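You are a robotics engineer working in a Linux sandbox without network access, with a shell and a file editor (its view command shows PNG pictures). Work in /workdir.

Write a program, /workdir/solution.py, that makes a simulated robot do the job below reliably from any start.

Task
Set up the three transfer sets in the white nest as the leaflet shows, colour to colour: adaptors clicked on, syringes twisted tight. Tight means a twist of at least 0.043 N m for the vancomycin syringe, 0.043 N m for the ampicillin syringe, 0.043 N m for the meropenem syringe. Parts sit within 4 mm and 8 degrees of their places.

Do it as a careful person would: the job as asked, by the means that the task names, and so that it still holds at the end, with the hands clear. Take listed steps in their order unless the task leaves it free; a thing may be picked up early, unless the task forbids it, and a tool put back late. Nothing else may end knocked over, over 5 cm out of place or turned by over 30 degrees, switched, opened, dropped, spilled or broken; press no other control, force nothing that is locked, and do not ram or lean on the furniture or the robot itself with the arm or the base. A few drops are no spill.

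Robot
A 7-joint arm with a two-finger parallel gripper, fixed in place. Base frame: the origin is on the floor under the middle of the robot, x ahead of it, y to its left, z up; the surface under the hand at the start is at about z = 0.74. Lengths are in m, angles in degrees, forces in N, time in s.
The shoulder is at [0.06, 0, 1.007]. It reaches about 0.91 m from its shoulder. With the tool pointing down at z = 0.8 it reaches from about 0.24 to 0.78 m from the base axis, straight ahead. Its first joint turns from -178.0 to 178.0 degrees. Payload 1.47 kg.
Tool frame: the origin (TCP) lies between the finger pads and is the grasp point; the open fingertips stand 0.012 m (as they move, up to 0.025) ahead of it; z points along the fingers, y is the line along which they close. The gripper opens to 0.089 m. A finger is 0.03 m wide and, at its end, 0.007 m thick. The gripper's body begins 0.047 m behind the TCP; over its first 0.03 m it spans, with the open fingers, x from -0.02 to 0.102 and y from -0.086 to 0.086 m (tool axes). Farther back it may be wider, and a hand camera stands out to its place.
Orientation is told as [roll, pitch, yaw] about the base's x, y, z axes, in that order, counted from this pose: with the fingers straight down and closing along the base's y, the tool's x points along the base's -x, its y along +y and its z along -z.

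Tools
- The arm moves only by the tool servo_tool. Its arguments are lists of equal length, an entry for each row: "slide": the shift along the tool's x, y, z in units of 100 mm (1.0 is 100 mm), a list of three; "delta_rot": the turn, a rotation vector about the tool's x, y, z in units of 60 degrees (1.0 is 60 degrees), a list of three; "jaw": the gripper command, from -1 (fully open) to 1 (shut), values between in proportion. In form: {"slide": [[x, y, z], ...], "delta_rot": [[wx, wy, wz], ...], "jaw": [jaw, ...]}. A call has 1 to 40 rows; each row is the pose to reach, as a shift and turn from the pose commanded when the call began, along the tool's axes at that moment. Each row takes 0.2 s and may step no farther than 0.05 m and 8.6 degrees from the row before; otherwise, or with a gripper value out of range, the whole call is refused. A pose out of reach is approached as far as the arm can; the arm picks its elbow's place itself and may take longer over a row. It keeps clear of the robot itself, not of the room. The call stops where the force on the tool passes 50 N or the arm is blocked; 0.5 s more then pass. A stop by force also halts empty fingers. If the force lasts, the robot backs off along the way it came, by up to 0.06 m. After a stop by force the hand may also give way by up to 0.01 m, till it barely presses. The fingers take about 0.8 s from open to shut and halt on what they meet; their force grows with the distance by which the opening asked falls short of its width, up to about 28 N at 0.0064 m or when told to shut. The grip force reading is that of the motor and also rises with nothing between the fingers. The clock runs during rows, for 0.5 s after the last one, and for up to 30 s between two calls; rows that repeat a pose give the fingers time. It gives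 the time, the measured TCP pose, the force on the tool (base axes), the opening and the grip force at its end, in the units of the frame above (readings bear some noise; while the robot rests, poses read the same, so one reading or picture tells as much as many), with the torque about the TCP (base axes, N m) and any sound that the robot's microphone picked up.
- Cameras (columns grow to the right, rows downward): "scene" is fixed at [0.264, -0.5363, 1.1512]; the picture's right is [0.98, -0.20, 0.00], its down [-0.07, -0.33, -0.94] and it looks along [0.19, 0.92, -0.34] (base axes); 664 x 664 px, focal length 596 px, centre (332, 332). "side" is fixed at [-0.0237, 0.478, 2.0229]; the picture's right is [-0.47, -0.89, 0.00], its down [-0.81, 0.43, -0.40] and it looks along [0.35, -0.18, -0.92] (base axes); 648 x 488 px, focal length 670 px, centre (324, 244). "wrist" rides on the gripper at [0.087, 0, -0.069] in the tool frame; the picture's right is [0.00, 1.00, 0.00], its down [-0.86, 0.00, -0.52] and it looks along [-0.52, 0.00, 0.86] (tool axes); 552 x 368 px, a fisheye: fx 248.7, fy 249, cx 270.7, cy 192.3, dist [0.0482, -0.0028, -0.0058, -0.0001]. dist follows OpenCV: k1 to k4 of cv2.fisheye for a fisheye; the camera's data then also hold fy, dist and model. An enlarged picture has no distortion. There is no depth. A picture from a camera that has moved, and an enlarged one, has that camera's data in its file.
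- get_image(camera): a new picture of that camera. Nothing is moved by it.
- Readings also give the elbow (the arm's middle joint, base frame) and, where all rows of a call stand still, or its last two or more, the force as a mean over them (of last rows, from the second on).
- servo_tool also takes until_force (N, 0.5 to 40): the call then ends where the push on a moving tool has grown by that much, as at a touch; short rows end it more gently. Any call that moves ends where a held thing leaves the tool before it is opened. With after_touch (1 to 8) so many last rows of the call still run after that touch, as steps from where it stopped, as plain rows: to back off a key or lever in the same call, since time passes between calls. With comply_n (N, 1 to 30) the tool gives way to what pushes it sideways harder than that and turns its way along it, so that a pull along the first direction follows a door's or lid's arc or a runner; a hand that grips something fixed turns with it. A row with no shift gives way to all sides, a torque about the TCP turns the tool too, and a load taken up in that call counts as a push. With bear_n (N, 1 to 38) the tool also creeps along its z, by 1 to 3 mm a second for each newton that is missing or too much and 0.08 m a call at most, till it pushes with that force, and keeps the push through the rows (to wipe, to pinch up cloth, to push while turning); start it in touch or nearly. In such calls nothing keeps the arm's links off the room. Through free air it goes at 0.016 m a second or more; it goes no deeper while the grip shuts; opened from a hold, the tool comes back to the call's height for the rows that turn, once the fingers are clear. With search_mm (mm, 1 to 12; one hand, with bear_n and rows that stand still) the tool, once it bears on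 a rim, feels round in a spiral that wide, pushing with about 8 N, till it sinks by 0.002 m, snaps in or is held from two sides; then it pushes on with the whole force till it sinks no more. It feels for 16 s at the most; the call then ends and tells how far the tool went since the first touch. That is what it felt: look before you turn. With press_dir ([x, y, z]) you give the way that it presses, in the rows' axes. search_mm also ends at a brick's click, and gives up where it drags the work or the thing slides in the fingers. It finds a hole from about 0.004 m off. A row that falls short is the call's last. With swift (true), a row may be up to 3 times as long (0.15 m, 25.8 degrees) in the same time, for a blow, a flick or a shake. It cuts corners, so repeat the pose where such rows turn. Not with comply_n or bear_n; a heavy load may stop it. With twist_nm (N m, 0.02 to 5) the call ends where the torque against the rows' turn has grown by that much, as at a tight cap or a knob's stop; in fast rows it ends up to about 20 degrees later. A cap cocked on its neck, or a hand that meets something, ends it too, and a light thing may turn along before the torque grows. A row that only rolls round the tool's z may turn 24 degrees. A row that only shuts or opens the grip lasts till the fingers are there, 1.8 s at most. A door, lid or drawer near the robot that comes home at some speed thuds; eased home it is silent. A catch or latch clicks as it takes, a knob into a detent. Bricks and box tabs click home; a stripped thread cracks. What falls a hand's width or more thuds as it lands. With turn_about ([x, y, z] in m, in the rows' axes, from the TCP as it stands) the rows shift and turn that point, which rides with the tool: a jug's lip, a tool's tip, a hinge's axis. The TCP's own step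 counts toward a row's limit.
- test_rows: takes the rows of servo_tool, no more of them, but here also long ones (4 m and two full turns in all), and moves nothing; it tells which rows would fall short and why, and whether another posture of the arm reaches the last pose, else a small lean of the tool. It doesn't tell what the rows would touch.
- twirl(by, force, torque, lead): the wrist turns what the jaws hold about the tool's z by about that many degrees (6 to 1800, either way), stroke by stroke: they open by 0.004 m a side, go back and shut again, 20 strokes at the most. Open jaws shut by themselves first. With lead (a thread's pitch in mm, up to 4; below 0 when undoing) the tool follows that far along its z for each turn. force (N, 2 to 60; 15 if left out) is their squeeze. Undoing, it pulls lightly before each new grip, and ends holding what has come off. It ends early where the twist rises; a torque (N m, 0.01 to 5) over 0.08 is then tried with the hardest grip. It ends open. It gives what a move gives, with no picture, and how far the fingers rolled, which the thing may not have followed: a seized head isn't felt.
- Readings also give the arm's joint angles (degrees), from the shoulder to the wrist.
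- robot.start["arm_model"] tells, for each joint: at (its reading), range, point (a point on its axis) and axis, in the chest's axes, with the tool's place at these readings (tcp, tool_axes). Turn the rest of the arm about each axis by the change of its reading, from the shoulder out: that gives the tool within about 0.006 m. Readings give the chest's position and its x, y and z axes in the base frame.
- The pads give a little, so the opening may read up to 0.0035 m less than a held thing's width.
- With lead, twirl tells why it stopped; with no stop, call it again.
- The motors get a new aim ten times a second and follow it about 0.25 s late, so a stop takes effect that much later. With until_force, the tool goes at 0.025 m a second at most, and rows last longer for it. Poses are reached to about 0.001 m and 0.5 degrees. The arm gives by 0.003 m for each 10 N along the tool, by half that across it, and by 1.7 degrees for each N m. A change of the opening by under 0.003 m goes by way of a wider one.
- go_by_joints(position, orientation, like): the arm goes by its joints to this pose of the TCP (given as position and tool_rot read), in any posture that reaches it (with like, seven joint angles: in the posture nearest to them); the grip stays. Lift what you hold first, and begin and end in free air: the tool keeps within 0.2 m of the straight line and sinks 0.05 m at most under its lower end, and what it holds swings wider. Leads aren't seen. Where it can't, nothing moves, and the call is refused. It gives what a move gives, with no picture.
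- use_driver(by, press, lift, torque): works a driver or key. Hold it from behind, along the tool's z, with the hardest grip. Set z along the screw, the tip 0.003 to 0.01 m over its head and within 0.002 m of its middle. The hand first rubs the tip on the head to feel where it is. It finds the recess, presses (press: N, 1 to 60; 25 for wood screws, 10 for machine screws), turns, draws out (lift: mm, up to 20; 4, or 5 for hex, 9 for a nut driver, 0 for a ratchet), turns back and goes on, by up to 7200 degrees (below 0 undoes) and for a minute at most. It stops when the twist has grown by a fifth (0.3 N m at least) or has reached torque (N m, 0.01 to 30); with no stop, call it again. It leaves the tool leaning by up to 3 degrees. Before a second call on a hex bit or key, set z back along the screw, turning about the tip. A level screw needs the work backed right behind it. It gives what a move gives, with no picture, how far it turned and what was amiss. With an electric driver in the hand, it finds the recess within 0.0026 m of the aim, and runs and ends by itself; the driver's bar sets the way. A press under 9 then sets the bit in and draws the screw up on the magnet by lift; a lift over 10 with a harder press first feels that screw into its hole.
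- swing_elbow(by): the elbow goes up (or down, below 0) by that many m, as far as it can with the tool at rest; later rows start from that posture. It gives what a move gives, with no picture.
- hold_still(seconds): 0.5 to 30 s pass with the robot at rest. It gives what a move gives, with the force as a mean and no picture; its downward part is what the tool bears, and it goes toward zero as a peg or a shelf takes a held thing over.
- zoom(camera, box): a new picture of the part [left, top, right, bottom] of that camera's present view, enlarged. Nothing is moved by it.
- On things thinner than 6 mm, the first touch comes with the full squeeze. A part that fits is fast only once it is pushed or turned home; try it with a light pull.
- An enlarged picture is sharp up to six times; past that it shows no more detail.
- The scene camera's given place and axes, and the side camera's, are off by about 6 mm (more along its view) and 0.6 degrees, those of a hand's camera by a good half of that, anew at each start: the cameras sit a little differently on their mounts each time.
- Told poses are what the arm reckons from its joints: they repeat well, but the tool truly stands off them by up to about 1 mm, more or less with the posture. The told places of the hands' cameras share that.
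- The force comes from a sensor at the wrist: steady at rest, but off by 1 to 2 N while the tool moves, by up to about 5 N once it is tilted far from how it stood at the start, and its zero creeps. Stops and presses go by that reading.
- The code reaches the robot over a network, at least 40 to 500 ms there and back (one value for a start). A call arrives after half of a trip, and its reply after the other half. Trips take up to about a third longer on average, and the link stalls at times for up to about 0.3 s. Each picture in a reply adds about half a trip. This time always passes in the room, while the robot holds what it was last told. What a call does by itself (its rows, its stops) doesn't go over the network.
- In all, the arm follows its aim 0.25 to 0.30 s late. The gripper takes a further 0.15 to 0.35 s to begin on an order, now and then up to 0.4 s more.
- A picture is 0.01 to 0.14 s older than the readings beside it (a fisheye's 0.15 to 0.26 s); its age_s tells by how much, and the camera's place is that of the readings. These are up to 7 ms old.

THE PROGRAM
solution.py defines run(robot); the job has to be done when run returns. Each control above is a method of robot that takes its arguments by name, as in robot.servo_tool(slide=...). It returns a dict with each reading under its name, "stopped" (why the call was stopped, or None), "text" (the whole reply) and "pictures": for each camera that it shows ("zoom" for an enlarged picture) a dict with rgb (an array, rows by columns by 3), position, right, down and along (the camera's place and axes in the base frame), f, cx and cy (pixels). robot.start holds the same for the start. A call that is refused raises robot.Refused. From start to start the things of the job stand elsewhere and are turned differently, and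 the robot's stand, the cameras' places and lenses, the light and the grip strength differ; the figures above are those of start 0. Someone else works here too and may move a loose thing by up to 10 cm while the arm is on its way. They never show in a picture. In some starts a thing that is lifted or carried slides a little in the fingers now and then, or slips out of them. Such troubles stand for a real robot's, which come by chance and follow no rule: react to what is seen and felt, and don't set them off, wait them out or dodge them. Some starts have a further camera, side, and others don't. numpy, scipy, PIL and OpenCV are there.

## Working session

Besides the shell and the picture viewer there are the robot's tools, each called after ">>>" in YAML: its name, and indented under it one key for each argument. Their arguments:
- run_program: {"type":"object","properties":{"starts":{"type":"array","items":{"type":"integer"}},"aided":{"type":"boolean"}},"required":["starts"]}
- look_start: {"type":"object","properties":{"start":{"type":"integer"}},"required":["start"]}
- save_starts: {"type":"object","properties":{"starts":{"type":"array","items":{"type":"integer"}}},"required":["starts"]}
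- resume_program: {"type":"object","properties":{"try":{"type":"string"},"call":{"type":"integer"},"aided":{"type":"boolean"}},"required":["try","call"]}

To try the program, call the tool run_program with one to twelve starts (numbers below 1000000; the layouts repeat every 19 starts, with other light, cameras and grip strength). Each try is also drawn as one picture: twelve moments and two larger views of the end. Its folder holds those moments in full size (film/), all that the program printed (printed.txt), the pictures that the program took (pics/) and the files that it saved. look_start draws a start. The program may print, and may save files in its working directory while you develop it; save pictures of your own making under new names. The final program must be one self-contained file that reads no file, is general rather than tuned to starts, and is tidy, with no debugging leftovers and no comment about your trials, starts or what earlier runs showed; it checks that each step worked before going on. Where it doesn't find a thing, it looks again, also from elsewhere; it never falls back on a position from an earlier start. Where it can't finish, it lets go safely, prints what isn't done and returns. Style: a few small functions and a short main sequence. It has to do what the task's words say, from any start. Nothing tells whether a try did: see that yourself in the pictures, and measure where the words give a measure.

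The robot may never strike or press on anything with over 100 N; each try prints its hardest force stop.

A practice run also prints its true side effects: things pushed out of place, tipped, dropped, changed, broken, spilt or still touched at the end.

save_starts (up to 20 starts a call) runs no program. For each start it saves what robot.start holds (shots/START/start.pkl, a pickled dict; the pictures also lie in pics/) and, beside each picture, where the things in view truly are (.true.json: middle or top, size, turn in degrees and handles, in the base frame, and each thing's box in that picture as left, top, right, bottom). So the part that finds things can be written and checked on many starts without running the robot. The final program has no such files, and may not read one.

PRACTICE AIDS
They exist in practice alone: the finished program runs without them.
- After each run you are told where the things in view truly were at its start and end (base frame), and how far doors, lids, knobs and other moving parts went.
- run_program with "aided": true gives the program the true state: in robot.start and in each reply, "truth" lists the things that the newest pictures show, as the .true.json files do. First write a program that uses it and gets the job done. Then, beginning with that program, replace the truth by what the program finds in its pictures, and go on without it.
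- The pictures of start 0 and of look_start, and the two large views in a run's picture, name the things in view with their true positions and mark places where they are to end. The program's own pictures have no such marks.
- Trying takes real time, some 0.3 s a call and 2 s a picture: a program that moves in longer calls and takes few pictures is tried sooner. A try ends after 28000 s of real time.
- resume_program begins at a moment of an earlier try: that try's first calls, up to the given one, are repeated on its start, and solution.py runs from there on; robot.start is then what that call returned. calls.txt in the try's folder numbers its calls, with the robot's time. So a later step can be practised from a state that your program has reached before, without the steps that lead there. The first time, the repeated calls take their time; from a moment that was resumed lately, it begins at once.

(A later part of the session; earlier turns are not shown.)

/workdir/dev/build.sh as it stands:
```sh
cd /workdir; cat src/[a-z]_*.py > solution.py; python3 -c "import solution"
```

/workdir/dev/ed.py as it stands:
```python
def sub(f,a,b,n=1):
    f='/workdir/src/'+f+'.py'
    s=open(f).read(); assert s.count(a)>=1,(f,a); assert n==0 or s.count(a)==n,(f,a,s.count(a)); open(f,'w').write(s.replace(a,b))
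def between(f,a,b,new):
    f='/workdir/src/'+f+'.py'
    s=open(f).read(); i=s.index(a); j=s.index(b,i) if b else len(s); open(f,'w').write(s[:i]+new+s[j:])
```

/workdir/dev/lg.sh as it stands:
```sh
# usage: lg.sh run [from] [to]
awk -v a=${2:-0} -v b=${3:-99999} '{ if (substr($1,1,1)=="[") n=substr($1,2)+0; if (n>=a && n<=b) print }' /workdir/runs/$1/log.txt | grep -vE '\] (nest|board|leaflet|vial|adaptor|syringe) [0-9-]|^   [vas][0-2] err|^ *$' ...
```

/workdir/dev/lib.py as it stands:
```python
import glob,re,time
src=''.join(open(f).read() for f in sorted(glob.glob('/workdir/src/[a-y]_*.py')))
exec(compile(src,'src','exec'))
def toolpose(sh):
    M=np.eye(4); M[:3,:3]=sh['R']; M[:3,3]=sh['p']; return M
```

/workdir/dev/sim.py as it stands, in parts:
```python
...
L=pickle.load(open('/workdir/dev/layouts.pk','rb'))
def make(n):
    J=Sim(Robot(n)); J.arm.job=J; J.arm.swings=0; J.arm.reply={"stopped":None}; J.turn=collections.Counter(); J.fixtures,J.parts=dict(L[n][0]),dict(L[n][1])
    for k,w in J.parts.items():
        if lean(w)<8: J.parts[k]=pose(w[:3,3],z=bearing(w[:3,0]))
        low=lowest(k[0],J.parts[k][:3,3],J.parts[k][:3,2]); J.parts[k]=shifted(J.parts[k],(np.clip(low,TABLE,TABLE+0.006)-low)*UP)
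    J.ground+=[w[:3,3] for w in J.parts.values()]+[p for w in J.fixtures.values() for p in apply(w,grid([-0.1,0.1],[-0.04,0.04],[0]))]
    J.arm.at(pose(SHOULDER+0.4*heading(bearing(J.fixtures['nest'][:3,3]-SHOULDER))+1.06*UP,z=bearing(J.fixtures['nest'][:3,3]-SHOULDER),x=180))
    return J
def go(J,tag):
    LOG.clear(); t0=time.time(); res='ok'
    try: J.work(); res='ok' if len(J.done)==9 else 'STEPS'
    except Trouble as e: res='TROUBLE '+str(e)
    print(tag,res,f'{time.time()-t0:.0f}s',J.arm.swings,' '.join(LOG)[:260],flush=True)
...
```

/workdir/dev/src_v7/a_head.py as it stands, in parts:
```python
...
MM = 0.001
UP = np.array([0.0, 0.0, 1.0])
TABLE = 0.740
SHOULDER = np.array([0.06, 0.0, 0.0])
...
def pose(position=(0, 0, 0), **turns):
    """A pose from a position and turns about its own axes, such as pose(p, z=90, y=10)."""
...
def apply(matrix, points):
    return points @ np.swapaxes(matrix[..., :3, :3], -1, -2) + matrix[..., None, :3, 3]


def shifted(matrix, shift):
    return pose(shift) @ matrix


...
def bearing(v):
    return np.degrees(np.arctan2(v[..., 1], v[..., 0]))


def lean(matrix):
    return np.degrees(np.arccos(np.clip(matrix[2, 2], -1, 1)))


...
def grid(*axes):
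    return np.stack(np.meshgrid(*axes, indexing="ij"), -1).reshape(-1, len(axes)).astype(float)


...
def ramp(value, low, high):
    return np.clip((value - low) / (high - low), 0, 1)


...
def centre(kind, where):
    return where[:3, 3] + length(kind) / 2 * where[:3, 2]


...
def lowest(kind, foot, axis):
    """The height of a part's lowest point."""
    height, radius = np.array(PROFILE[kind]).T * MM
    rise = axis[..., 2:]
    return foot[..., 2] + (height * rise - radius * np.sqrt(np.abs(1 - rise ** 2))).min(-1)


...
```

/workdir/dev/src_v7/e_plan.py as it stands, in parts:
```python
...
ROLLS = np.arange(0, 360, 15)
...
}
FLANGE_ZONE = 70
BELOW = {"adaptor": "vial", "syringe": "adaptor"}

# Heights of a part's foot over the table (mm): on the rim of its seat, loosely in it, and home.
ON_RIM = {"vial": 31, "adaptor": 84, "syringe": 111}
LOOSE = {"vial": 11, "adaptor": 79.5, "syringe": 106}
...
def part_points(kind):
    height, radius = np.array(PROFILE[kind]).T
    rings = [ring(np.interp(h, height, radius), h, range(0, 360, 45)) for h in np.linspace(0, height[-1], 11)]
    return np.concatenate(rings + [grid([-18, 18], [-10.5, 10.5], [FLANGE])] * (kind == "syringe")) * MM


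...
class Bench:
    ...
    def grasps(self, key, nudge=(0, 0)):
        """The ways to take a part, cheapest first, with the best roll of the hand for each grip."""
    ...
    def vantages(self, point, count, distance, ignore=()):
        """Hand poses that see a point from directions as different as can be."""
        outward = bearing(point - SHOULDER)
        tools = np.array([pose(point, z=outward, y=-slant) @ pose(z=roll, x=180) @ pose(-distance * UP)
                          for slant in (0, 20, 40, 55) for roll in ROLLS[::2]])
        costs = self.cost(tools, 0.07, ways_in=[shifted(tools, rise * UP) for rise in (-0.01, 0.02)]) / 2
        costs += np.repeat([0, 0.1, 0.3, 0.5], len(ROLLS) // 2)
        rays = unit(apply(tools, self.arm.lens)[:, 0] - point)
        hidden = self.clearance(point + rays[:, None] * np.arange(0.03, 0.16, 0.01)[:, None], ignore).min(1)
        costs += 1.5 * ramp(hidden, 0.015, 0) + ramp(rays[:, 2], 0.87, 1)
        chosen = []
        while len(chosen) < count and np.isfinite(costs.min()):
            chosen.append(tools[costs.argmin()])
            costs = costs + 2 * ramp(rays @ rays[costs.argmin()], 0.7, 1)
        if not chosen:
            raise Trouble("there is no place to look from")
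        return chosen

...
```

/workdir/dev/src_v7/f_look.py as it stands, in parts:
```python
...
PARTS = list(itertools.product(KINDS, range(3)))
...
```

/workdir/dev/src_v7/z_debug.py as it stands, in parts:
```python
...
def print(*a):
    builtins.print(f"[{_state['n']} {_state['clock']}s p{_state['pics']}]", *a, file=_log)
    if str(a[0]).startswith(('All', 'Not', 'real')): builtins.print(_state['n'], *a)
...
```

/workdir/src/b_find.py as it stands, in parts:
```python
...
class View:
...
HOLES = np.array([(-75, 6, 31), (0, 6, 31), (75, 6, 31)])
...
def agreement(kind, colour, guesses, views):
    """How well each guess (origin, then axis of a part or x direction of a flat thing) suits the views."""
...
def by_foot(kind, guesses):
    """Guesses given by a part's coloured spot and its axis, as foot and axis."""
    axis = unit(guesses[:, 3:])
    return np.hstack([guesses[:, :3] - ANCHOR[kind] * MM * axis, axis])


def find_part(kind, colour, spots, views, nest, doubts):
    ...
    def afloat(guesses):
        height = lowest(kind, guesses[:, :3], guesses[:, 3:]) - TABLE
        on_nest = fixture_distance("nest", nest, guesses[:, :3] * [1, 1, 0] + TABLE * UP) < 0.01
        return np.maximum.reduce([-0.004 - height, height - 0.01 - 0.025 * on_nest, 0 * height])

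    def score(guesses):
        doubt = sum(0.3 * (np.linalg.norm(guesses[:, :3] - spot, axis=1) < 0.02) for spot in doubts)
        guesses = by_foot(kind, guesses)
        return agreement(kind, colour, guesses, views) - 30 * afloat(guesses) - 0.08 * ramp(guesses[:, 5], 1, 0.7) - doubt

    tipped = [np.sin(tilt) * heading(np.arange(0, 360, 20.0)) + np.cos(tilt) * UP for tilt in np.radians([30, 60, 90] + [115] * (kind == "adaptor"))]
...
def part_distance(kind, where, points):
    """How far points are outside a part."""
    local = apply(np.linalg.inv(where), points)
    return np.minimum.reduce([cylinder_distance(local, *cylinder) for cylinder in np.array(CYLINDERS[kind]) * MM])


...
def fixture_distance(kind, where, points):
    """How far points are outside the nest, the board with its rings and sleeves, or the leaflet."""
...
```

```bash
cd /workdir/dev; python3 - <<'E'
from ed import *
sub('b_find','''        doubt = sum(0.3 * (np.linalg.norm(guesses[:, :3] - spot, axis=1) < 0.02) for spot in doubts)
        guesses = by_foot(kind, guesses)
        return agreement(kind, colour, guesses, views) - 30 * afloat(guesses) - 0.08 * ramp(guesses[:, 5], 1, 0.7) - doubt
''','''        trust = 0.6 ** sum(np.linalg.norm(guesses[:, :3] - spot, axis=1) < 0.02 for spot in doubts)
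        guesses = by_foot(kind, guesses)
        return trust * (agreement(kind, colour, guesses, views) - 0.08 * ramp(guesses[:, 5], 1, 0.7)) - 30 * afloat(guesses)
''')
E
cat > t22.py <<'E'
from sim import *
for n in sorted(L):
    F,P=L[n]; B=F['board']; I=np.linalg.inv(B)
    f=lambda W:f"({(I@W)[0,3]:.2f},{(I@W)[1,3]:.2f},{bearing((I@W)[:3,0]):.0f})"
    c=np.array([centre(k[0],w) for k,w in P.items()]); l=apply(I,c)
    d=np.linalg.norm(c[:,None,:2]-c[None,:,:2],axis=2)+np.eye(9)
    r=np.linalg.norm((c-SHOULDER)[:,:2],axis=1); hr=np.linalg.norm((apply(F['nest'],HOLES*MM)-SHOULDER)[:,:2],axis=1)
    print(n,f"board ({B[0,3]:.2f},{B[1,3]:.2f},{bearing(B[:3,0]):.0f}) nest",f(F['nest']),'leaf',f(F['leaflet']),'x',l[:,0].min().round(2),l[:,0].max().round(2),'y',l[:,1].min().round(2),l[:,1].max().round(2),'d',d.min().round(3),'r',r.min().round(2),r.max().round(2),'holes',hr.min().round(2),hr.max().round(2),'nest-leaf',fixture_distance('leaflet',F['leaflet'],apply(F['nest'],HOLES*MM*[1,1,0])).min().round(3))
E
python3 t22.py
```

```text
0 board (0.52,0.37,-90) nest (0.35,-0.05,-85) leaf (0.23,0.25,0) x -0.16 0.21 y -0.19 0.2 d 0.108 r 0.38 0.81 holes 0.33 0.48 nest-leaf 0.111
1 board (0.49,0.25,-46) nest (0.33,0.01,-55) leaf (0.21,0.25,2) x -0.18 0.29 y -0.16 0.23 d 0.065 r 0.38 0.71 holes 0.66 0.69 nest-leaf 0.072
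2 board (0.52,0.03,-90) nest (0.34,0.03,-30) leaf (0.22,0.25,-0) x -0.18 0.41 y -0.14 0.22 d 0.074 r 0.35 0.69 holes 0.59 0.6 nest-leaf 0.07
3 board (0.21,0.60,-45) nest (0.34,0.07,180) leaf (0.22,0.25,-1) x -0.13 0.19 y -0.17 0.22 d 0.062 r 0.4 0.84 holes 0.59 0.59 nest-leaf 0.083
4 board (0.42,0.31,-45) nest (0.34,-0.04,168) leaf (0.30,0.24,1) x -0.18 0.24 y -0.15 0.18 d 0.065 r 0.34 0.66 holes 0.54 0.61 nest-leaf 0.151
5 board (0.44,0.31,-45) nest (0.26,-0.07,-50) leaf (0.24,0.24,2) x -0.18 0.27 y -0.16 0.19 d 0.08 r 0.33 0.68 holes 0.51 0.54 nest-leaf 0.14
6 board (0.20,0.67,-45) nest (0.35,-0.02,104) leaf (0.24,0.24,4) x -0.17 0.23 y -0.14 0.05 d 0.071 r 0.5 0.78 holes 0.48 0.62 nest-leaf 0.09
7 board (0.42,0.31,-45) nest (0.29,-0.03,-27) leaf (0.22,0.25,-0) x -0.18 0.32 y -0.12 0.21 d 0.058 r 0.38 0.69 holes 0.55 0.57 nest-leaf 0.132
8 board (0.49,0.25,-45) nest (0.19,-0.07,-95) leaf (0.26,0.24,6) x -0.16 0.36 y -0.16 0.14 d 0.092 r 0.33 0.72 holes 0.47 0.59 nest-leaf 0.114
9 board (0.49,0.24,-46) nest (0.31,0.01,-95) leaf (0.24,0.26,4) x -0.19 0.33 y -0.16 0.22 d 0.065 r 0.32 0.72 holes 0.6 0.72 nest-leaf 0.075
10 board (0.52,0.37,-91) nest (0.29,0.05,-13) leaf (0.26,0.25,2) x -0.14 0.22 y -0.14 0.12 d 0.053 r 0.46 0.71 holes 0.49 0.55 nest-leaf 0.072
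11 board (0.18,0.52,-1) nest (0.28,-0.11,146) leaf (0.22,0.22,-2) x -0.18 0.34 y -0.16 0.19 d 0.06 r 0.45 0.71 holes 0.55 0.58 nest-leaf 0.18
12 board (0.57,0.42,-90) nest (0.33,0.04,-23) leaf (0.19,0.25,-1) x -0.18 0.27 y -0.18 0.09 d 0.059 r 0.45 0.85 holes 0.53 0.61 nest-leaf 0.07
13 board (0.49,0.25,-46) nest (0.31,-0.02,169) leaf (0.24,0.26,-3) x -0.16 0.24 y -0.14 0.18 d 0.061 r 0.36 0.67 holes 0.59 0.67 nest-leaf 0.159
14 board (0.13,0.47,0) nest (0.37,0.00,-120) leaf (0.26,0.25,-3) x -0.14 0.41 y -0.16 0.26 d 0.077 r 0.33 0.73 holes 0.57 0.72 nest-leaf 0.073
15 board (0.67,0.22,-90) nest (0.26,0.02,0) leaf (0.20,0.24,1) x -0.19 0.33 y -0.14 0.21 d 0.042 r 0.53 0.87 holes 0.64 0.65 nest-leaf 0.11
16 board (0.35,0.38,-45) nest (0.34,0.01,80) leaf (0.23,0.25,-2) x -0.16 0.34 y -0.11 0.18 d 0.079 r 0.38 0.67 holes 0.48 0.63 nest-leaf 0.06
17 board (0.52,0.33,-88) nest (0.33,-0.01,-175) leaf (0.24,0.24,-2) x -0.15 0.41 y -0.12 0.09 d 0.062 r 0.36 0.72 holes 0.45 0.47 nest-leaf 0.137
18 board (0.13,0.60,-46) nest (0.35,-0.04,-80) leaf (0.24,0.24,5) x -0.1 0.34 y -0.14 0.17 d 0.055 r 0.41 0.79 holes 0.36 0.51 nest-leaf 0.103
```

```bash
cd /workdir/dev; export OMP_NUM_THREADS=1 OPENBLAS_NUM_THREADS=1; cat > sim3.py <<'E'
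from sim import *
import sim
def layout(seed):
    rng=np.random.default_rng(seed); U=rng.uniform
    while True:
        n=sorted(L)[rng.integers(19)]; B=L[n][0]['board']@pose((U(-.03,.03),U(-.03,.03),0))
        F={'board':B,'nest':B@pose((U(.22,.37),U(-.1,.07),0),z=U(0,360)),'leaflet':B@pose((U(.19,.28),U(.23,.26),0),z=U(-5,5))}
        hr=np.linalg.norm((apply(F['nest'],HOLES*MM)-SHOULDER)[:,:2],axis=1); cs=apply(F['nest'],grid([-115,0,115],[-42,42],[0])*MM)
        if 0.32<hr.min() and hr.max()<0.73 and fixture_distance('leaflet',F['leaflet'],cs).min()>0.015 and fixture_distance('board',B,cs).min()>0.005: break
    P={}
    for k in rng.permutation(9):
        k=PARTS[k]; t={'vial':90,'adaptor':0,'syringe':89}[k[0]]*(rng.random()<0.04)
        while True:
            p=apply(B,np.array([[U(-.19,.36),U(-.17,.22),0]]))[0]; W=pose(z=U(0,360),y=t)@pose(z=90); W[:3,3]=p*[1,1,0]-centre(k[0],W)*[1,1,0]
            W[2,3]+=TABLE-lowest(k[0],W[:3,3],W[:3,2]); pts=apply(W,part_points(k[0]))
            if fixture_distance('board',B,pts).min()<0: W=shifted(W,0.006*UP); pts=apply(W,part_points(k[0]))
            if not 0.32<np.linalg.norm((p-SHOULDER)[:2])<0.85-0.05*(t>0) or fixture_distance('board',B,pts).min()<-0.0005: continue
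            if min([fixture_distance(f,F[f],pts).min() for f in ('nest','leaflet')]+[part_distance(q[0],w,pts).min() for q,w in P.items()])>0.015: break
        P[k]=W
    return n,F,P
def mk(seed):
    n,F,P=layout(seed); old=L[n]; L[n]=(F,P); J=make(n); L[n]=old; return J
if __name__=='__main__':
    for seed in range(int(sys.argv[1]),int(sys.argv[2])): go(mk(seed),seed)
E
nohup python3 sim3.py 0 40 > /tmp/s3a.txt 2>&1 &
nohup python3 sim3.py 40 80 > /tmp/s3b.txt 2>&1 &
sleep 570; cat /tmp/s3a.txt /tmp/s3b.txt | grep -c ' ok '; cat /tmp/s3a.txt /tmp/s3b.txt | grep -v ' ok ' | cut -c1-250
```

```text
34
```

```bash
sleep 575; cat /tmp/s3a.txt /tmp/s3b.txt | grep -c ' ok '
```

```text
65
```

```bash
for i in $(seq 57); do pgrep -f sim3.py >/dev/null || break; sleep 10; done; cat /tmp/s3a.txt /tmp/s3b.txt | grep -c ' ok '; cat /tmp/s3a.txt /tmp/s3b.txt | grep -v ' ok ' | cut -c1-250
```

```text
76
17 TROUBLE there is no place to look from 27s 64 v1:0 v2:0 v0:0 a0:0 a2:0 a1:0 s1:0 ~120 ~180 ~180 s2:0 ~135 ~180 ~180
65 TROUBLE there is no place to look from 15s 33 v0:0 v1:0 v2:0 a0:0 a2:0
67 TROUBLE there is no place to look from 19s 34 v1:0 v0:0 v2:0 a0:0
70 TROUBLE the red vial can't be reached 8s 19 v1:0 v0:15
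```

```bash
cd /workdir/dev; export OMP_NUM_THREADS=1 OPENBLAS_NUM_THREADS=1; cat > t23.py <<'E'
from sim3 import *
for seed in map(int,sys.argv[1:]):
    J=mk(seed); go(J,seed); k=J.current; W=J.parts.get(k)
    if W is None: continue
    pts=apply(W,part_points(k[0])); c=centre(k[0],W)
    print('   ',k,c,'lean',round(lean(W)),'r',np.linalg.norm((c-SHOULDER)[:2]).round(3),'bearing',bearing(c-SHOULDER).round(),{f:fixture_distance(f,w,pts).min().round(3) for f,w in J.fixtures.items()},'in leaflet frame',apply(np.linalg.inv(J.fixtures['leaflet']),c[None])[0],'near',sorted((part_distance(q[0],w,pts).min().round(3),q) for q,w in J.parts.items() if q!=k)[:2],'grasps',len(J.grasps(k)))
E
(python3 t23.py 17 65 > /tmp/a.txt & python3 t23.py 67 70 > /tmp/b.txt; wait); cat /tmp/a.txt /tmp/b.txt | sed 's/np.float64//g'; cat /tmp/s3a.txt /tmp/s3b.txt | grep -c park;  cat /tmp/s3a.txt /tmp/s3b.txt | grep -c reach
```

```text
17 TROUBLE there is no place to look from 25s 64 v1:0 v2:0 v0:0 a0:0 a2:0 a1:0 s1:0 ~120 ~180 ~180 s2:0 ~135 ~180 ~180
    ('syringe', 0) [-0.081  0.37   0.797] lean 0 r 0.396 bearing 111.0 {'board': (0.069), 'nest': (0.275), 'leaflet': (0.212)} in leaflet frame [-0.429 -0.331  0.057] near [((0.369), ('vial', 2)), ((0.374), ('adaptor', 2))] grasps 5
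65 TROUBLE there is no place to look from 14s 33 v0:0 v1:0 v2:0 a0:0 a2:0
    ('adaptor', 1) [-0.105  0.568  0.759] lean 0 r 0.591 bearing 106.0 {'board': (0.053), 'nest': (0.289), 'leaflet': (0.279)} in leaflet frame [-0.387 -0.423  0.019] near [((0.037), ('syringe', 2)), ((0.32), ('vial', 2))] grasps 4
67 TROUBLE there is no place to look from 17s 34 v1:0 v0:0 v2:0 a0:0
    ('adaptor', 1) [-0.063  0.301  0.758] lean 0 r 0.325 bearing 112.0 {'board': (0.056), 'nest': (0.277), 'leaflet': (0.289)} in leaflet frame [-0.354 -0.434  0.018] near [((0.096), ('adaptor', 2)), ((0.138), ('syringe', 2))] grasps 6
70 TROUBLE the red vial can't be reached 8s 19 v1:0 v0:15
    ('vial', 2) [0.748 0.456 0.776] lean 0 r 0.826 bearing 34.0 {'board': (0.064), 'nest': (0.303), 'leaflet': (0.027)} in leaflet frame [-0.257 -0.033  0.036] near [((0.249), ('syringe', 1)), ((0.266), ('adaptor', 1))] grasps 0
14
3
```

```bash
cd /workdir/dev; export OMP_NUM_THREADS=1 OPENBLAS_NUM_THREADS=1; python3 - <<'E'
from ed import *
sub('e_plan','''        tools = np.array([pose(point, z=outward, y=-slant) @ pose(z=roll, x=180) @ pose(-distance * UP)
                          for slant in (0, 20, 40, 55) for roll in ROLLS[::2]])
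''','''        tools = np.array([pose(point, z=outward + aside, y=-slant) @ pose(z=roll, x=180) @ pose(-distance * UP)
                          for aside, slant, _ in LOOKS for roll in ROLLS[::2]])
''')
sub('e_plan','''        costs += np.repeat([0, 0.1, 0.3, 0.5], len(ROLLS) // 2)
''','''        costs += np.repeat([extra for _, _, extra in LOOKS], len(ROLLS) // 2)
''')
sub('e_plan','''FLANGE_ZONE = 70
''','''FLANGE_ZONE = 70

# Ways to look at a thing: (turn of the hand's slant away from the line to the shoulder, slant, cost).
LOOKS = [(0, 0, 0), (0, 20, 0.1), (0, 40, 0.3), (0, 55, 0.5), (-70, 35, 2.5), (70, 35, 2.5)]
''')
sub('e_plan','''BELOW = {"adaptor": "vial", "syringe": "adaptor"}

''','''
BELOW = {"adaptor": "vial", "syringe": "adaptor"}

''')
E
(python3 t23.py 17 65 > /tmp/a.txt & python3 t23.py 67 > /tmp/b.txt; wait); cat /tmp/a.txt /tmp/b.txt | sed 's/np.float64//g' | grep -v '^   '; cat /tmp/s3a.txt /tmp/s3b.txt | grep park | cut -c1-200
```

```text
17 ok 27s 84 v1:0 v2:0 v0:0 a0:0 a2:0 a1:0 s1:0 ~120 ~180 ~180 s2:0 ~135 ~180 ~180 s0:45 ~0 ~105 ~180 ~180 ~180
65 ok 29s 81 v0:0 v1:0 v2:0 a0:0 a2:0 a1:20 s1:0 ~105 ~180 ~180 ~180 s2:0 ~135 ~180 ~180 s0:10 ~45 ~180 ~180 ~180
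67 TROUBLE there is no place to look from 20s 44 v1:0 v0:0 v2:0 a0:0 a1:20
3 ok 40s 93 v0:0 v1:0 v2:60 park v2:30 a0:0 a2:0 a1:10 s1:0 ~135 ~180 ~180 s0:45 ~0 ~75 ~180 ~180 ~180 s2:45 ~0 ~30 ~180 ~180 ~180
5 ok 49s 100 v2:0 v0:15 s2:30 park v1:30 a0:0 a2:0 a1:10 s1:0 ~180 ~180 ~180 s2:0 ~180 ~180 ~180 s0:0 ~180 ~180 ~180
6 ok 46s 91 v0:0 v1:0 v2:64 park v2:0 a1:0 a0:0 a2:10 s0:0 ~150 ~180 ~180 s2:0 ~120 ~180 ~180 ~180 s1:10 ~30 ~180 ~180 ~180
8 ok 36s 88 v0:0 v1:0 v2:15 a1:0 a2:0 a0:30 s2:10 ~60 ~180 ~180 ~180 s0:10 ~75 ~180 ~180 ~180 s1:45 park s1:0 ~45 ~180 ~180 ~180
11 ok 35s 93 v0:0 v1:30 v2:60 park v2:0 a1:0 a2:0 a0:0 s1:0 ~165 ~180 ~180 s2:20 ~15 ~180 ~180 ~180 s0:70 ~0 ~30 ~180 ~180 ~180
25 ok 42s 90 v1:0 v2:0 v0:75 park v0:30 a2:0 a1:0 a0:0 s0:0 ~180 ~180 ~180 s2:0 ~15 ~169 ~11 ~169 ~11 ~169 ~11 s1:10 ~30 ~180 ~180 ~180
26 ok 45s 90 v1:0 v0:0 v2:90 park v2:45 a2:0 a1:0 a0:0 s2:0 ~75 ~180 ~180 ~180 s1:0 ~45 ~180 ~180 ~180 s0:10 ~30 ~180 ~180 ~180
31 ok 41s 93 v0:0 v1:45 v2:120 park v2:45 a2:0 a0:0 a1:0 s0:0 ~120 ~180 ~180 ~180 s2:0 ~105 ~180 ~180 ~180 s1:0 ~135 ~180 ~180
39 ok 48s 110 v0:15 v1:15 v2:90 park v2:45 a1:0 a0:10 a2:36 s0:0 ~30 ~154 ~26 ~154 ~26 ~154 ~26 s2:0 ~30 ~154 ~26 ~154 ~26 ~154 ~26 s1:0 ~30 ~154 ~26 ~154 ~26 ~154 ~26
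44 ok 39s 88 v0:0 v2:15 v1:30 a0:0 a2:10 a1:10 s0:0 ~180 ~180 ~180 s2:0 ~180 ~180 ~180 s1:45 park s1:0 ~180 ~180 ~180
47 ok 43s 80 v2:0 v1:0 v0:90 park v0:45 a2:0 a0:0 a1:0 s2:0 ~135 ~180 ~180 s0:0 ~150 ~180 ~180 s1:0 ~150 ~180 ~180
63 ok 51s 106 v2:0 v0:0 v1:90 park v1:60 a2:0 a0:0 a1:20 s0:0 ~180 ~180 ~180 s1:0 ~15 ~169 ~11 ~169 ~11 ~169 ~11 s2:20 ~15 ~169 ~11 ~169 ~11 ~169 ~11
72 ok 40s 84 v2:0 v1:15 s0:0 park v0:30 a1:0 a0:0 a2:0 s0:0 ~120 ~180 ~180 ~180 s1:0 ~135 ~180 ~180 s2:20 ~49 ~26 ~180 ~180 ~180
76 ok 43s 104 v2:0 v1:15 s2:20 park v0:45 a0:0 a2:0 a1:0 s2:0 ~15 ~169 ~11 ~169 ~11 ~169 ~11 s0:0 ~15 ~169 ~11 ~169 ~11 ~169 ~11 s1:0 ~15 ~169 ~11 ~169 ~11 ~169 ~11
```

```bash
cd /workdir; sh dev/build.sh; cp -r src dev/src_v8
```

```text
(no output)
```

>>> run_program:
  starts: [55,71,72,73,74,75,76,77,79,83,89,91]
  aided: true

```text
start 55: the program ran to its end; ended at 871 s after 524 calls; force stops 0; side effects: none; picture: runs/035_start55/film.png
truly, at the start (base frame, m): vial nest middle [0.522, -0.001, 0.755], turned 97.0 degrees; open vancomycin vial middle [0.361, 0.373, 0.776], turned -45.0 degrees; open ampicillin vial middle [0.404, 0.23, 0.78], turned 59.0 degrees; open meropenem vial middle [0.601, 0.159, 0.761], turned -169.0 degrees; blue vial adaptor middle [0.414, 0.471, 0.758], turned 2.0 degrees; vancomycin syringe middle [0.619, 0.076, 0.797], turned 159.0 degrees; green vial adaptor middle [0.415, 0.153, 0.758], turned -98.0 degrees; ampicillin syringe middle [0.408, 0.091, 0.797], turned -11.0 degrees; red vial adaptor middle [0.586, 0.486, 0.758], turned -105.0 degrees; meropenem syringe middle [0.491, 0.335, 0.803], turned -173.0 degrees
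truly, at the end (base frame, m): vial nest middle [0.522, -0.001, 0.755], turned 97.0 degrees; open vancomycin vial middle [0.526, -0.077, 0.787], turned -157.0 degrees; open ampicillin vial middle [0.517, -0.002, 0.787], turned 146.0 degrees; open meropenem vial middle [0.507, 0.072, 0.787], turned -176.0 degrees; blue vial adaptor middle [0.526, -0.077, 0.832], turned -84.0 degrees; vancomycin syringe middle [0.526, -0.077, 0.9], turned 97.0 degrees; green vial adaptor middle [0.517, -0.002, 0.832], turned -24.0 degrees; ampicillin syringe middle [0.517, -0.002, 0.9], turned 97.0 degrees; red vial adaptor middle [0.507, 0.072, 0.832], turned -175.0 degrees; meropenem syringe middle [0.507, 0.072, 0.9], turned 97.0 degrees; transfer batch leaflet middle [0.77, 0.1, 0.873], turned -90.0 degrees
524 All three sets are fitted and tight.
524 real 1378 cpu 103

start 71: the program ran to its end; ended at 1175 s after 629 calls; force stops 0; side effects: none; picture: runs/035_start71/film.png
truly, at the start (base frame, m): vial nest middle [0.497, 0.473, 0.755], turned -121.0 degrees; open vancomycin vial middle [0.003, 0.407, 0.78], turned -134.0 degrees; open ampicillin vial middle [0.084, 0.729, 0.776], turned 139.0 degrees; open meropenem vial middle [0.189, 0.329, 0.776], turned 97.0 degrees; blue vial adaptor middle [0.317, 0.308, 0.758], turned 156.0 degrees; vancomycin syringe middle [0.336, 0.432, 0.797], turned -51.0 degrees; green vial adaptor middle [-0.01, 0.611, 0.758], turned 102.0 degrees; ampicillin syringe middle [0.079, 0.335, 0.797], turned 177.0 degrees; red vial adaptor middle [0.272, 0.565, 0.758], turned 128.0 degrees; meropenem syringe middle [0.348, 0.561, 0.797], turned -7.0 degrees; transfer set board middle [0.125, 0.47, 0.763], turned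 0.0 degrees
truly, at the end (base frame, m): vial nest middle [0.497, 0.473, 0.755], turned -121.0 degrees; open vancomycin vial middle [0.541, 0.535, 0.787], turned 62.0 degrees; open ampicillin vial middle [0.502, 0.471, 0.787], turned 25.0 degrees; open meropenem vial middle [0.464, 0.407, 0.787], turned -17.0 degrees; blue vial adaptor middle [0.541, 0.535, 0.832], turned 62.0 degrees; vancomycin syringe middle [0.541, 0.535, 0.9], turned 60.0 degrees; green vial adaptor middle [0.502, 0.471, 0.832], turned -47.0 degrees; ampicillin syringe middle [0.502, 0.47, 0.9], turned 60.0 degrees; red vial adaptor middle [0.464, 0.407, 0.832], turned -83.0 degrees; meropenem syringe middle [0.464, 0.406, 0.9], turned -120.0 degrees; transfer set board middle [0.125, 0.47, 0.763], turned 0.0 degrees
629 All three sets are fitted and tight.
629 real 1711 cpu 89

start 72: the program ran to its end; ended at 990 s after 568 calls; force stops 0; side effects: none; picture: runs/035_start72/film.png
truly, at the start (base frame, m): vial nest middle [0.69, -0.04, 0.755], turned -90.0 degrees; open vancomycin vial middle [0.6, -0.042, 0.776], turned -108.0 degrees; open ampicillin vial middle [0.766, -0.069, 0.776], turned 0.0 degrees; open meropenem vial middle [0.529, 0.302, 0.776], turned 76.0 degrees; blue vial adaptor middle [0.596, 0.015, 0.758], turned -30.0 degrees; vancomycin syringe middle [0.881, 0.294, 0.797], turned 125.0 degrees; green vial adaptor middle [0.64, 0.406, 0.758], turned 167.0 degrees; ampicillin syringe middle [0.623, 0.046, 0.754], turned 107.0 degrees; red vial adaptor middle [0.765, 0.383, 0.758], turned -59.0 degrees; meropenem syringe middle [0.532, 0.23, 0.797], turned -116.0 degrees
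truly, at the end (base frame, m): vial nest middle [0.69, -0.04, 0.755], turned -90.0 degrees; open vancomycin vial middle [0.697, 0.035, 0.787], turned 148.0 degrees; open ampicillin vial middle [0.697, -0.041, 0.787], turned -125.0 degrees; open meropenem vial middle [0.697, -0.115, 0.787], turned 169.0 degrees; blue vial adaptor middle [0.697, 0.035, 0.832], turned -90.0 degrees; vancomycin syringe middle [0.697, 0.035, 0.9], turned -90.0 degrees; green vial adaptor middle [0.697, -0.04, 0.832], turned -54.0 degrees; ampicillin syringe middle [0.696, -0.04, 0.9], turned -90.0 degrees; red vial adaptor middle [0.697, -0.115, 0.832], turned 63.0 degrees; meropenem syringe middle [0.697, -0.115, 0.9], turned -90.0 degrees
567 All three sets are fitted and tight.
567 real 1509 cpu 112

start 73: the program ran to its end; ended at 1047 s after 649 calls; force stops 0; side effects: none; picture: runs/035_start73/film.png
truly, at the start (base frame, m): vial nest middle [0.597, 0.15, 0.755], turned 35.0 degrees; open vancomycin vial middle [0.466, 0.328, 0.78], turned 163.0 degrees; open ampicillin vial middle [0.495, 0.194, 0.776], turned 143.0 degrees; open meropenem vial middle [0.255, 0.409, 0.782], turned -117.0 degrees; blue vial adaptor middle [0.554, 0.323, 0.758], turned -15.0 degrees; vancomycin syringe middle [0.248, 0.499, 0.797], turned -122.0 degrees; green vial adaptor middle [0.436, 0.558, 0.758], turned -122.0 degrees; ampicillin syringe middle [0.403, 0.175, 0.797], turned -120.0 degrees; red vial adaptor middle [0.358, 0.572, 0.758], turned -13.0 degrees; meropenem syringe middle [0.327, 0.275, 0.803], turned -70.0 degrees; transfer set board middle [0.35, 0.385, 0.763], turned -45.0 degrees; transfer batch leaflet middle [0.689, 0.398, 0.873],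 turned -47.0 degrees
truly, at the end (base frame, m): vial nest middle [0.597, 0.15, 0.755], turned 35.0 degrees; open vancomycin vial middle [0.532, 0.112, 0.787], turned 6.0 degrees; open ampicillin vial middle [0.594, 0.156, 0.787], turned 33.0 degrees; open meropenem vial middle [0.656, 0.198, 0.787], turned 103.0 degrees; blue vial adaptor middle [0.532, 0.112, 0.832], turned -104.0 degrees; vancomycin syringe middle [0.532, 0.112, 0.9], turned 35.0 degrees; green vial adaptor middle [0.594, 0.156, 0.832], turned 109.0 degrees; ampicillin syringe middle [0.594, 0.156, 0.9], turned 35.0 degrees; red vial adaptor middle [0.655, 0.198, 0.832], turned -159.0 degrees; meropenem syringe middle [0.655, 0.198, 0.9], turned 35.0 degrees; transfer batch leaflet middle [0.689, 0.398, 0.873], turned -47.0 degrees; transfer set board middle [0.35, 0.385, 0.763], turned -45.0 degrees
649 All three sets are fitted and tight.
649 real 1631 cpu 101

start 74: the program ran to its end; ended at 983 s after 604 calls; force stops 0; side effects: none; picture: runs/035_start74/film.png
truly, at the start (base frame, m): vial nest middle [0.522, -0.001, 0.755], turned 97.0 degrees; open vancomycin vial middle [0.361, 0.373, 0.776], turned -45.0 degrees; open ampicillin vial middle [0.404, 0.23, 0.78], turned 59.0 degrees; open meropenem vial middle [0.601, 0.159, 0.761], turned -169.0 degrees; blue vial adaptor middle [0.414, 0.471, 0.758], turned 2.0 degrees; vancomycin syringe middle [0.619, 0.076, 0.797], turned 159.0 degrees; green vial adaptor middle [0.415, 0.153, 0.758], turned -98.0 degrees; ampicillin syringe middle [0.408, 0.091, 0.797], turned -11.0 degrees; red vial adaptor middle [0.586, 0.486, 0.758], turned -105.0 degrees; meropenem syringe middle [0.491, 0.335,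 0.803], turned -173.0 degrees; transfer batch leaflet middle [0.77, 0.1, 0.873], turned -90.0 degrees
truly, at the end (base frame, m): vial nest middle [0.521, -0.001, 0.755], turned 98.0 degrees; open vancomycin vial middle [0.525, -0.076, 0.787], turned -157.0 degrees; open ampicillin vial middle [0.516, -0.002, 0.787], turned 148.0 degrees; open meropenem vial middle [0.506, 0.073, 0.787], turned -176.0 degrees; blue vial adaptor middle [0.525, -0.076, 0.832], turned -111.0 degrees; vancomycin syringe middle [0.525, -0.076, 0.9], turned 97.0 degrees; green vial adaptor middle [0.516, -0.002, 0.832], turned 45.0 degrees; ampicillin syringe middle [0.516, -0.002, 0.9], turned 98.0 degrees; red vial adaptor middle [0.506, 0.073, 0.832], turned 173.0 degrees; meropenem syringe middle [0.506, 0.073, 0.9], turned 98.0 degrees; transfer batch leaflet middle [0.77, 0.1, 0.873], turned -90.0 degrees
604 All three sets are fitted and tight.
604 real 1503 cpu 120

start 75: the program ran to its end; ended at 1861 s after 1144 calls; force stops 0; side effects: none; picture: runs/035_start75/film.png
truly, at the start (base frame, m): vial nest middle [0.351, 0.326, 0.755], turned -126.0 degrees; open vancomycin vial middle [-0.014, 0.696, 0.776], turned 169.0 degrees; open ampicillin vial middle [0.282, 0.501, 0.776], turned 120.0 degrees; open meropenem vial middle [-0.032, 0.582, 0.776], turned -158.0 degrees; blue vial adaptor middle [0.246, 0.37, 0.758], turned 6.0 degrees; vancomycin syringe middle [0.116, 0.656, 0.804], turned 40.0 degrees; green vial adaptor middle [0.208, 0.414, 0.758], turned 108.0 degrees; ampicillin syringe middle [0.195, 0.78, 0.75], turned -15.0 degrees; red vial adaptor middle [0.062, 0.482, 0.758], turned 104.0 degrees; meropenem syringe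 middle [0.023, 0.521, 0.797], turned -165.0 degrees
truly, at the end (base frame, m): vial nest middle [0.35, 0.325, 0.755], turned -126.0 degrees; open vancomycin vial middle [0.399, 0.383, 0.787], turned 10.0 degrees; open ampicillin vial middle [0.356, 0.322, 0.787], turned 3.0 degrees; open meropenem vial middle [0.312, 0.262, 0.787], turned 39.0 degrees; blue vial adaptor middle [0.399, 0.383, 0.832], turned -106.0 degrees; vancomycin syringe middle [0.4, 0.383, 0.9], turned 55.0 degrees; green vial adaptor middle [0.356, 0.322, 0.832], turned 2.0 degrees; ampicillin syringe middle [0.356, 0.322, 0.9], turned -125.0 degrees; red vial adaptor middle [0.312, 0.262, 0.832], turned 68.0 degrees; meropenem syringe middle [0.312, 0.262, 0.9], turned 54.0 degrees; transfer batch leaflet middle [0.473, 0.598, 0.873], turned -40.0 degrees
1143 All three sets are fitted and tight.
1143 real 2696 cpu 286

start 76: the program ran to its end; ended at 1042 s after 585 calls; force stops 0; side effects: none; picture: runs/035_start76/film.png
truly, at the start (base frame, m): vial nest middle [0.468, 0.022, 0.755], turned -176.0 degrees; open vancomycin vial middle [0.429, 0.159, 0.776], turned -133.0 degrees; open ampicillin vial middle [0.428, 0.531, 0.776], turned -113.0 degrees; open meropenem vial middle [0.551, 0.163, 0.776], turned -167.0 degrees; blue vial adaptor middle [0.333, 0.262, 0.758], turned -158.0 degrees; vancomycin syringe middle [0.625, 0.53, 0.797], turned 11.0 degrees; green vial adaptor middle [0.422, 0.423, 0.764], turned 21.0 degrees; ampicillin syringe middle [0.717, 0.473, 0.797], turned -167.0 degrees; red vial adaptor middle [0.634, 0.315, 0.761], turned 115.0 degrees; meropenem syringe middle [0.464, 0.314, 0.803], turned -169.0 degrees; transfer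 set board middle [0.52, 0.375, 0.763], turned -90.0 degrees
truly, at the end (base frame, m): vial nest middle [0.468, 0.022, 0.755], turned -176.0 degrees; open vancomycin vial middle [0.544, 0.022, 0.787], turned 90.0 degrees; open ampicillin vial middle [0.469, 0.016, 0.787], turned 120.0 degrees; open meropenem vial middle [0.394, 0.011, 0.787], turned 53.0 degrees; blue vial adaptor middle [0.544, 0.022, 0.832], turned 42.0 degrees; vancomycin syringe middle [0.544, 0.021, 0.9], turned -175.0 degrees; green vial adaptor middle [0.469, 0.016, 0.832], turned -109.0 degrees; ampicillin syringe middle [0.469, 0.016, 0.9], turned 4.0 degrees; red vial adaptor middle [0.394, 0.011, 0.832], turned -179.0 degrees; meropenem syringe middle [0.394, 0.011, 0.9], turned 5.0 degrees; transfer batch leaflet middle [0.762, 0.141, 0.873], turned -90.0 degrees
585 All three sets are fitted and tight.
585 real 1609 cpu 91

start 77: the program ran to its end; ended at 843 s after 542 calls; force stops 0; side effects: none; picture: runs/035_start77/film.png
truly, at the start (base frame, m): vial nest middle [0.728, 0.012, 0.755], turned -101.0 degrees; open vancomycin vial middle [0.406, 0.124, 0.776], turned -52.0 degrees; open ampicillin vial middle [0.567, 0.092, 0.776], turned 103.0 degrees; open meropenem vial middle [0.355, 0.243, 0.782], turned 65.0 degrees; blue vial adaptor middle [0.461, 0.419, 0.758], turned -135.0 degrees; vancomycin syringe middle [0.447, 0.083, 0.797], turned 20.0 degrees; green vial adaptor middle [0.61, 0.447, 0.758], turned 99.0 degrees; ampicillin syringe middle [0.398, 0.402, 0.797], turned 43.0 degrees; red vial adaptor middle [0.525, -0.02, 0.758], turned -158.0 degrees; meropenem syringe middle [0.513, 0.378, 0.797], turned 19.0 degrees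; transfer set board middle [0.491, 0.244, 0.763], turned -45.0 degrees
truly, at the end (base frame, m): vial nest middle [0.728, 0.012, 0.755], turned -101.0 degrees; open vancomycin vial middle [0.748, 0.086, 0.787], turned -89.0 degrees; open ampicillin vial middle [0.733, 0.01, 0.787], turned 36.0 degrees; open meropenem vial middle [0.719, -0.062, 0.787], turned 12.0 degrees; blue vial adaptor middle [0.748, 0.086, 0.832], turned 170.0 degrees; vancomycin syringe middle [0.748, 0.085, 0.9], turned -101.0 degrees; green vial adaptor middle [0.733, 0.01, 0.832], turned -47.0 degrees; ampicillin syringe middle [0.734, 0.011, 0.9], turned -101.0 degrees; red vial adaptor middle [0.72, -0.062, 0.832], turned 162.0 degrees; meropenem syringe middle [0.72, -0.062, 0.9], turned -101.0 degrees; transfer set board middle [0.491, 0.244, 0.763], turned -45.0 degrees
542 All three sets are fitted and tight.
542 real 1346 cpu 86

start 79: the program ran to its end; ended at 807 s after 501 calls; force stops 0; side effects: none; picture: runs/035_start79/film.png
truly, at the start (base frame, m): vial nest middle [0.491, 0.406, 0.755], turned 135.0 degrees; open vancomycin vial middle [0.307, 0.806, 0.776], turned -178.0 degrees; open ampicillin vial middle [0.362, 0.606, 0.78], turned -100.0 degrees; open meropenem vial middle [0.182, 0.754, 0.779], turned 118.0 degrees; blue vial adaptor middle [0.146, 0.418, 0.758], turned -114.0 degrees; vancomycin syringe middle [0.407, 0.56, 0.797], turned 172.0 degrees; green vial adaptor middle [0.08, 0.544, 0.758], turned -145.0 degrees; ampicillin syringe middle [0.235, 0.364, 0.797], turned -92.0 degrees; red vial adaptor middle [0.279, 0.418, 0.758], turned 148.0 degrees; meropenem syringe middle [0.187, 0.511, 0.803], turned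 -102.0 degrees; transfer set board middle [0.209, 0.597, 0.763], turned -45.0 degrees
truly, at the end (base frame, m): vial nest middle [0.491, 0.406, 0.755], turned 135.0 degrees; open vancomycin vial middle [0.54, 0.35, 0.787], turned 38.0 degrees; open ampicillin vial middle [0.487, 0.403, 0.787], turned 36.0 degrees; open meropenem vial middle [0.434, 0.455, 0.787], turned -84.0 degrees; blue vial adaptor middle [0.54, 0.35, 0.832], turned -9.0 degrees; vancomycin syringe middle [0.539, 0.35, 0.9], turned -45.0 degrees; green vial adaptor middle [0.487, 0.403, 0.832], turned 125.0 degrees; ampicillin syringe middle [0.487, 0.403, 0.9], turned 135.0 degrees; red vial adaptor middle [0.434, 0.455, 0.832], turned -77.0 degrees; meropenem syringe middle [0.433, 0.455, 0.9], turned -45.0 degrees; transfer batch leaflet middle [0.544, 0.615, 0.873], turned -45.0 degrees
500 All three sets are fitted and tight.
500 real 1310 cpu 86

start 83: the program ran to its end; ended at 923 s after 559 calls; force stops 0; side effects: none; picture: runs/035_start83/film.png
truly, at the start (base frame, m): vial nest middle [0.603, 0.088, 0.755], turned -71.0 degrees; open vancomycin vial middle [0.715, 0.166, 0.776], turned -47.0 degrees; open ampicillin vial middle [0.668, 0.213, 0.776], turned 133.0 degrees; open meropenem vial middle [0.355, 0.482, 0.776], turned 16.0 degrees; blue vial adaptor middle [0.504, 0.502, 0.758], turned 144.0 degrees; vancomycin syringe middle [0.473, 0.55, 0.797], turned 67.0 degrees; green vial adaptor middle [0.453, 0.171, 0.761], turned -129.0 degrees; ampicillin syringe middle [0.204, 0.353, 0.797], turned 69.0 degrees; red vial adaptor middle [0.329, 0.293, 0.764], turned 13.0 degrees; meropenem syringe middle [0.274, 0.406, 0.797], turned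 106.0 degrees
truly, at the end (base frame, m): vial nest middle [0.603, 0.088, 0.755], turned -71.0 degrees; open vancomycin vial middle [0.585, 0.161, 0.787], turned -58.0 degrees; open ampicillin vial middle [0.609, 0.09, 0.787], turned 60.0 degrees; open meropenem vial middle [0.633, 0.018, 0.787], turned 132.0 degrees; blue vial adaptor middle [0.585, 0.161, 0.832], turned -168.0 degrees; vancomycin syringe middle [0.585, 0.161, 0.9], turned -71.0 degrees; green vial adaptor middle [0.609, 0.09, 0.832], turned 151.0 degrees; ampicillin syringe middle [0.609, 0.09, 0.9], turned -71.0 degrees; red vial adaptor middle [0.633, 0.018, 0.832], turned 135.0 degrees; meropenem syringe middle [0.633, 0.018, 0.9], turned 109.0 degrees
559 All three sets are fitted and tight.
559 real 1443 cpu 114

start 89: the program ran to its end; ended at 1025 s after 603 calls; force stops 0; side effects: none; picture: runs/035_start89/film.png
truly, at the start (base frame, m): vial nest middle [0.691, 0.005, 0.755], turned 123.0 degrees; open vancomycin vial middle [0.441, 0.298, 0.782], turned -127.0 degrees; open ampicillin vial middle [0.391, 0.379, 0.776], turned 4.0 degrees; open meropenem vial middle [0.49, 0.153, 0.782], turned -42.0 degrees; blue vial adaptor middle [0.384, 0.162, 0.758], turned 87.0 degrees; vancomycin syringe middle [0.451, 0.425, 0.797], turned 53.0 degrees; green vial adaptor middle [0.608, 0.385, 0.758], turned -163.0 degrees; ampicillin syringe middle [0.334, 0.309, 0.797], turned -157.0 degrees; red vial adaptor middle [0.541, 0.197, 0.764], turned 7.0 degrees; meropenem syringe middle [0.616, 0.327, 0.779], turned 28.0 degrees; transfer set board middle [0.491, 0.244, 0.763], turned -45.0 degrees; transfer batch leaflet middle [0.84, 0.248, 0.873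], turned -49.0 degrees
truly, at the end (base frame, m): vial nest middle [0.691, 0.005, 0.755], turned 123.0 degrees; open vancomycin vial middle [0.727, -0.061, 0.787], turned 58.0 degrees; open ampicillin vial middle [0.685, 0.001, 0.787], turned 105.0 degrees; open meropenem vial middle [0.645, 0.064, 0.787], turned 152.0 degrees; blue vial adaptor middle [0.727, -0.061, 0.832], turned -76.0 degrees; vancomycin syringe middle [0.727, -0.061, 0.9], turned 124.0 degrees; green vial adaptor middle [0.685, 0.001, 0.832], turned -113.0 degrees; ampicillin syringe middle [0.685, 0.001, 0.9], turned -56.0 degrees; red vial adaptor middle [0.645, 0.063, 0.832], turned -150.0 degrees; meropenem syringe middle [0.645, 0.063, 0.9], turned 124.0 degrees; transfer set board middle [0.491, 0.244, 0.763], turned -45.0 degrees
603 All three sets are fitted and tight.
603 real 1590 cpu 133

start 91: the program ran to its end; ended at 1039 s after 529 calls; force stops 0; side effects: none; picture: runs/035_start91/film.png
truly, at the start (base frame, m): vial nest middle [0.69, -0.04, 0.755], turned -90.0 degrees; open vancomycin vial middle [0.6, -0.042, 0.776], turned -108.0 degrees; open ampicillin vial middle [0.766, -0.069, 0.776], turned 0.0 degrees; open meropenem vial middle [0.529, 0.302, 0.776], turned 76.0 degrees; blue vial adaptor middle [0.596, 0.015, 0.758], turned -30.0 degrees; vancomycin syringe middle [0.881, 0.294, 0.797], turned 125.0 degrees; green vial adaptor middle [0.64, 0.406, 0.758], turned 167.0 degrees; ampicillin syringe middle [0.623, 0.047, 0.754], turned 107.0 degrees; red vial adaptor middle [0.765, 0.383, 0.758], turned -59.0 degrees; meropenem syringe middle [0.532, 0.23, 0.797], turned -116.0 degrees
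truly, at the end (base frame, m): vial nest middle [0.689, -0.04, 0.755], turned -89.0 degrees; open vancomycin vial middle [0.694, 0.035, 0.787], turned 153.0 degrees; open ampicillin vial middle [0.695, -0.04, 0.787], turned 160.0 degrees; open meropenem vial middle [0.696, -0.115, 0.787], turned 160.0 degrees; blue vial adaptor middle [0.694, 0.035, 0.832], turned -75.0 degrees; vancomycin syringe middle [0.694, 0.035, 0.9], turned -89.0 degrees; green vial adaptor middle [0.695, -0.04, 0.832], turned -7.0 degrees; ampicillin syringe middle [0.695, -0.04, 0.9], turned -90.0 degrees; red vial adaptor middle [0.696, -0.115, 0.832], turned 78.0 degrees; meropenem syringe middle [0.696, -0.115, 0.9], turned -89.0 degrees
529 All three sets are fitted and tight.
529 real 1499 cpu 91
```

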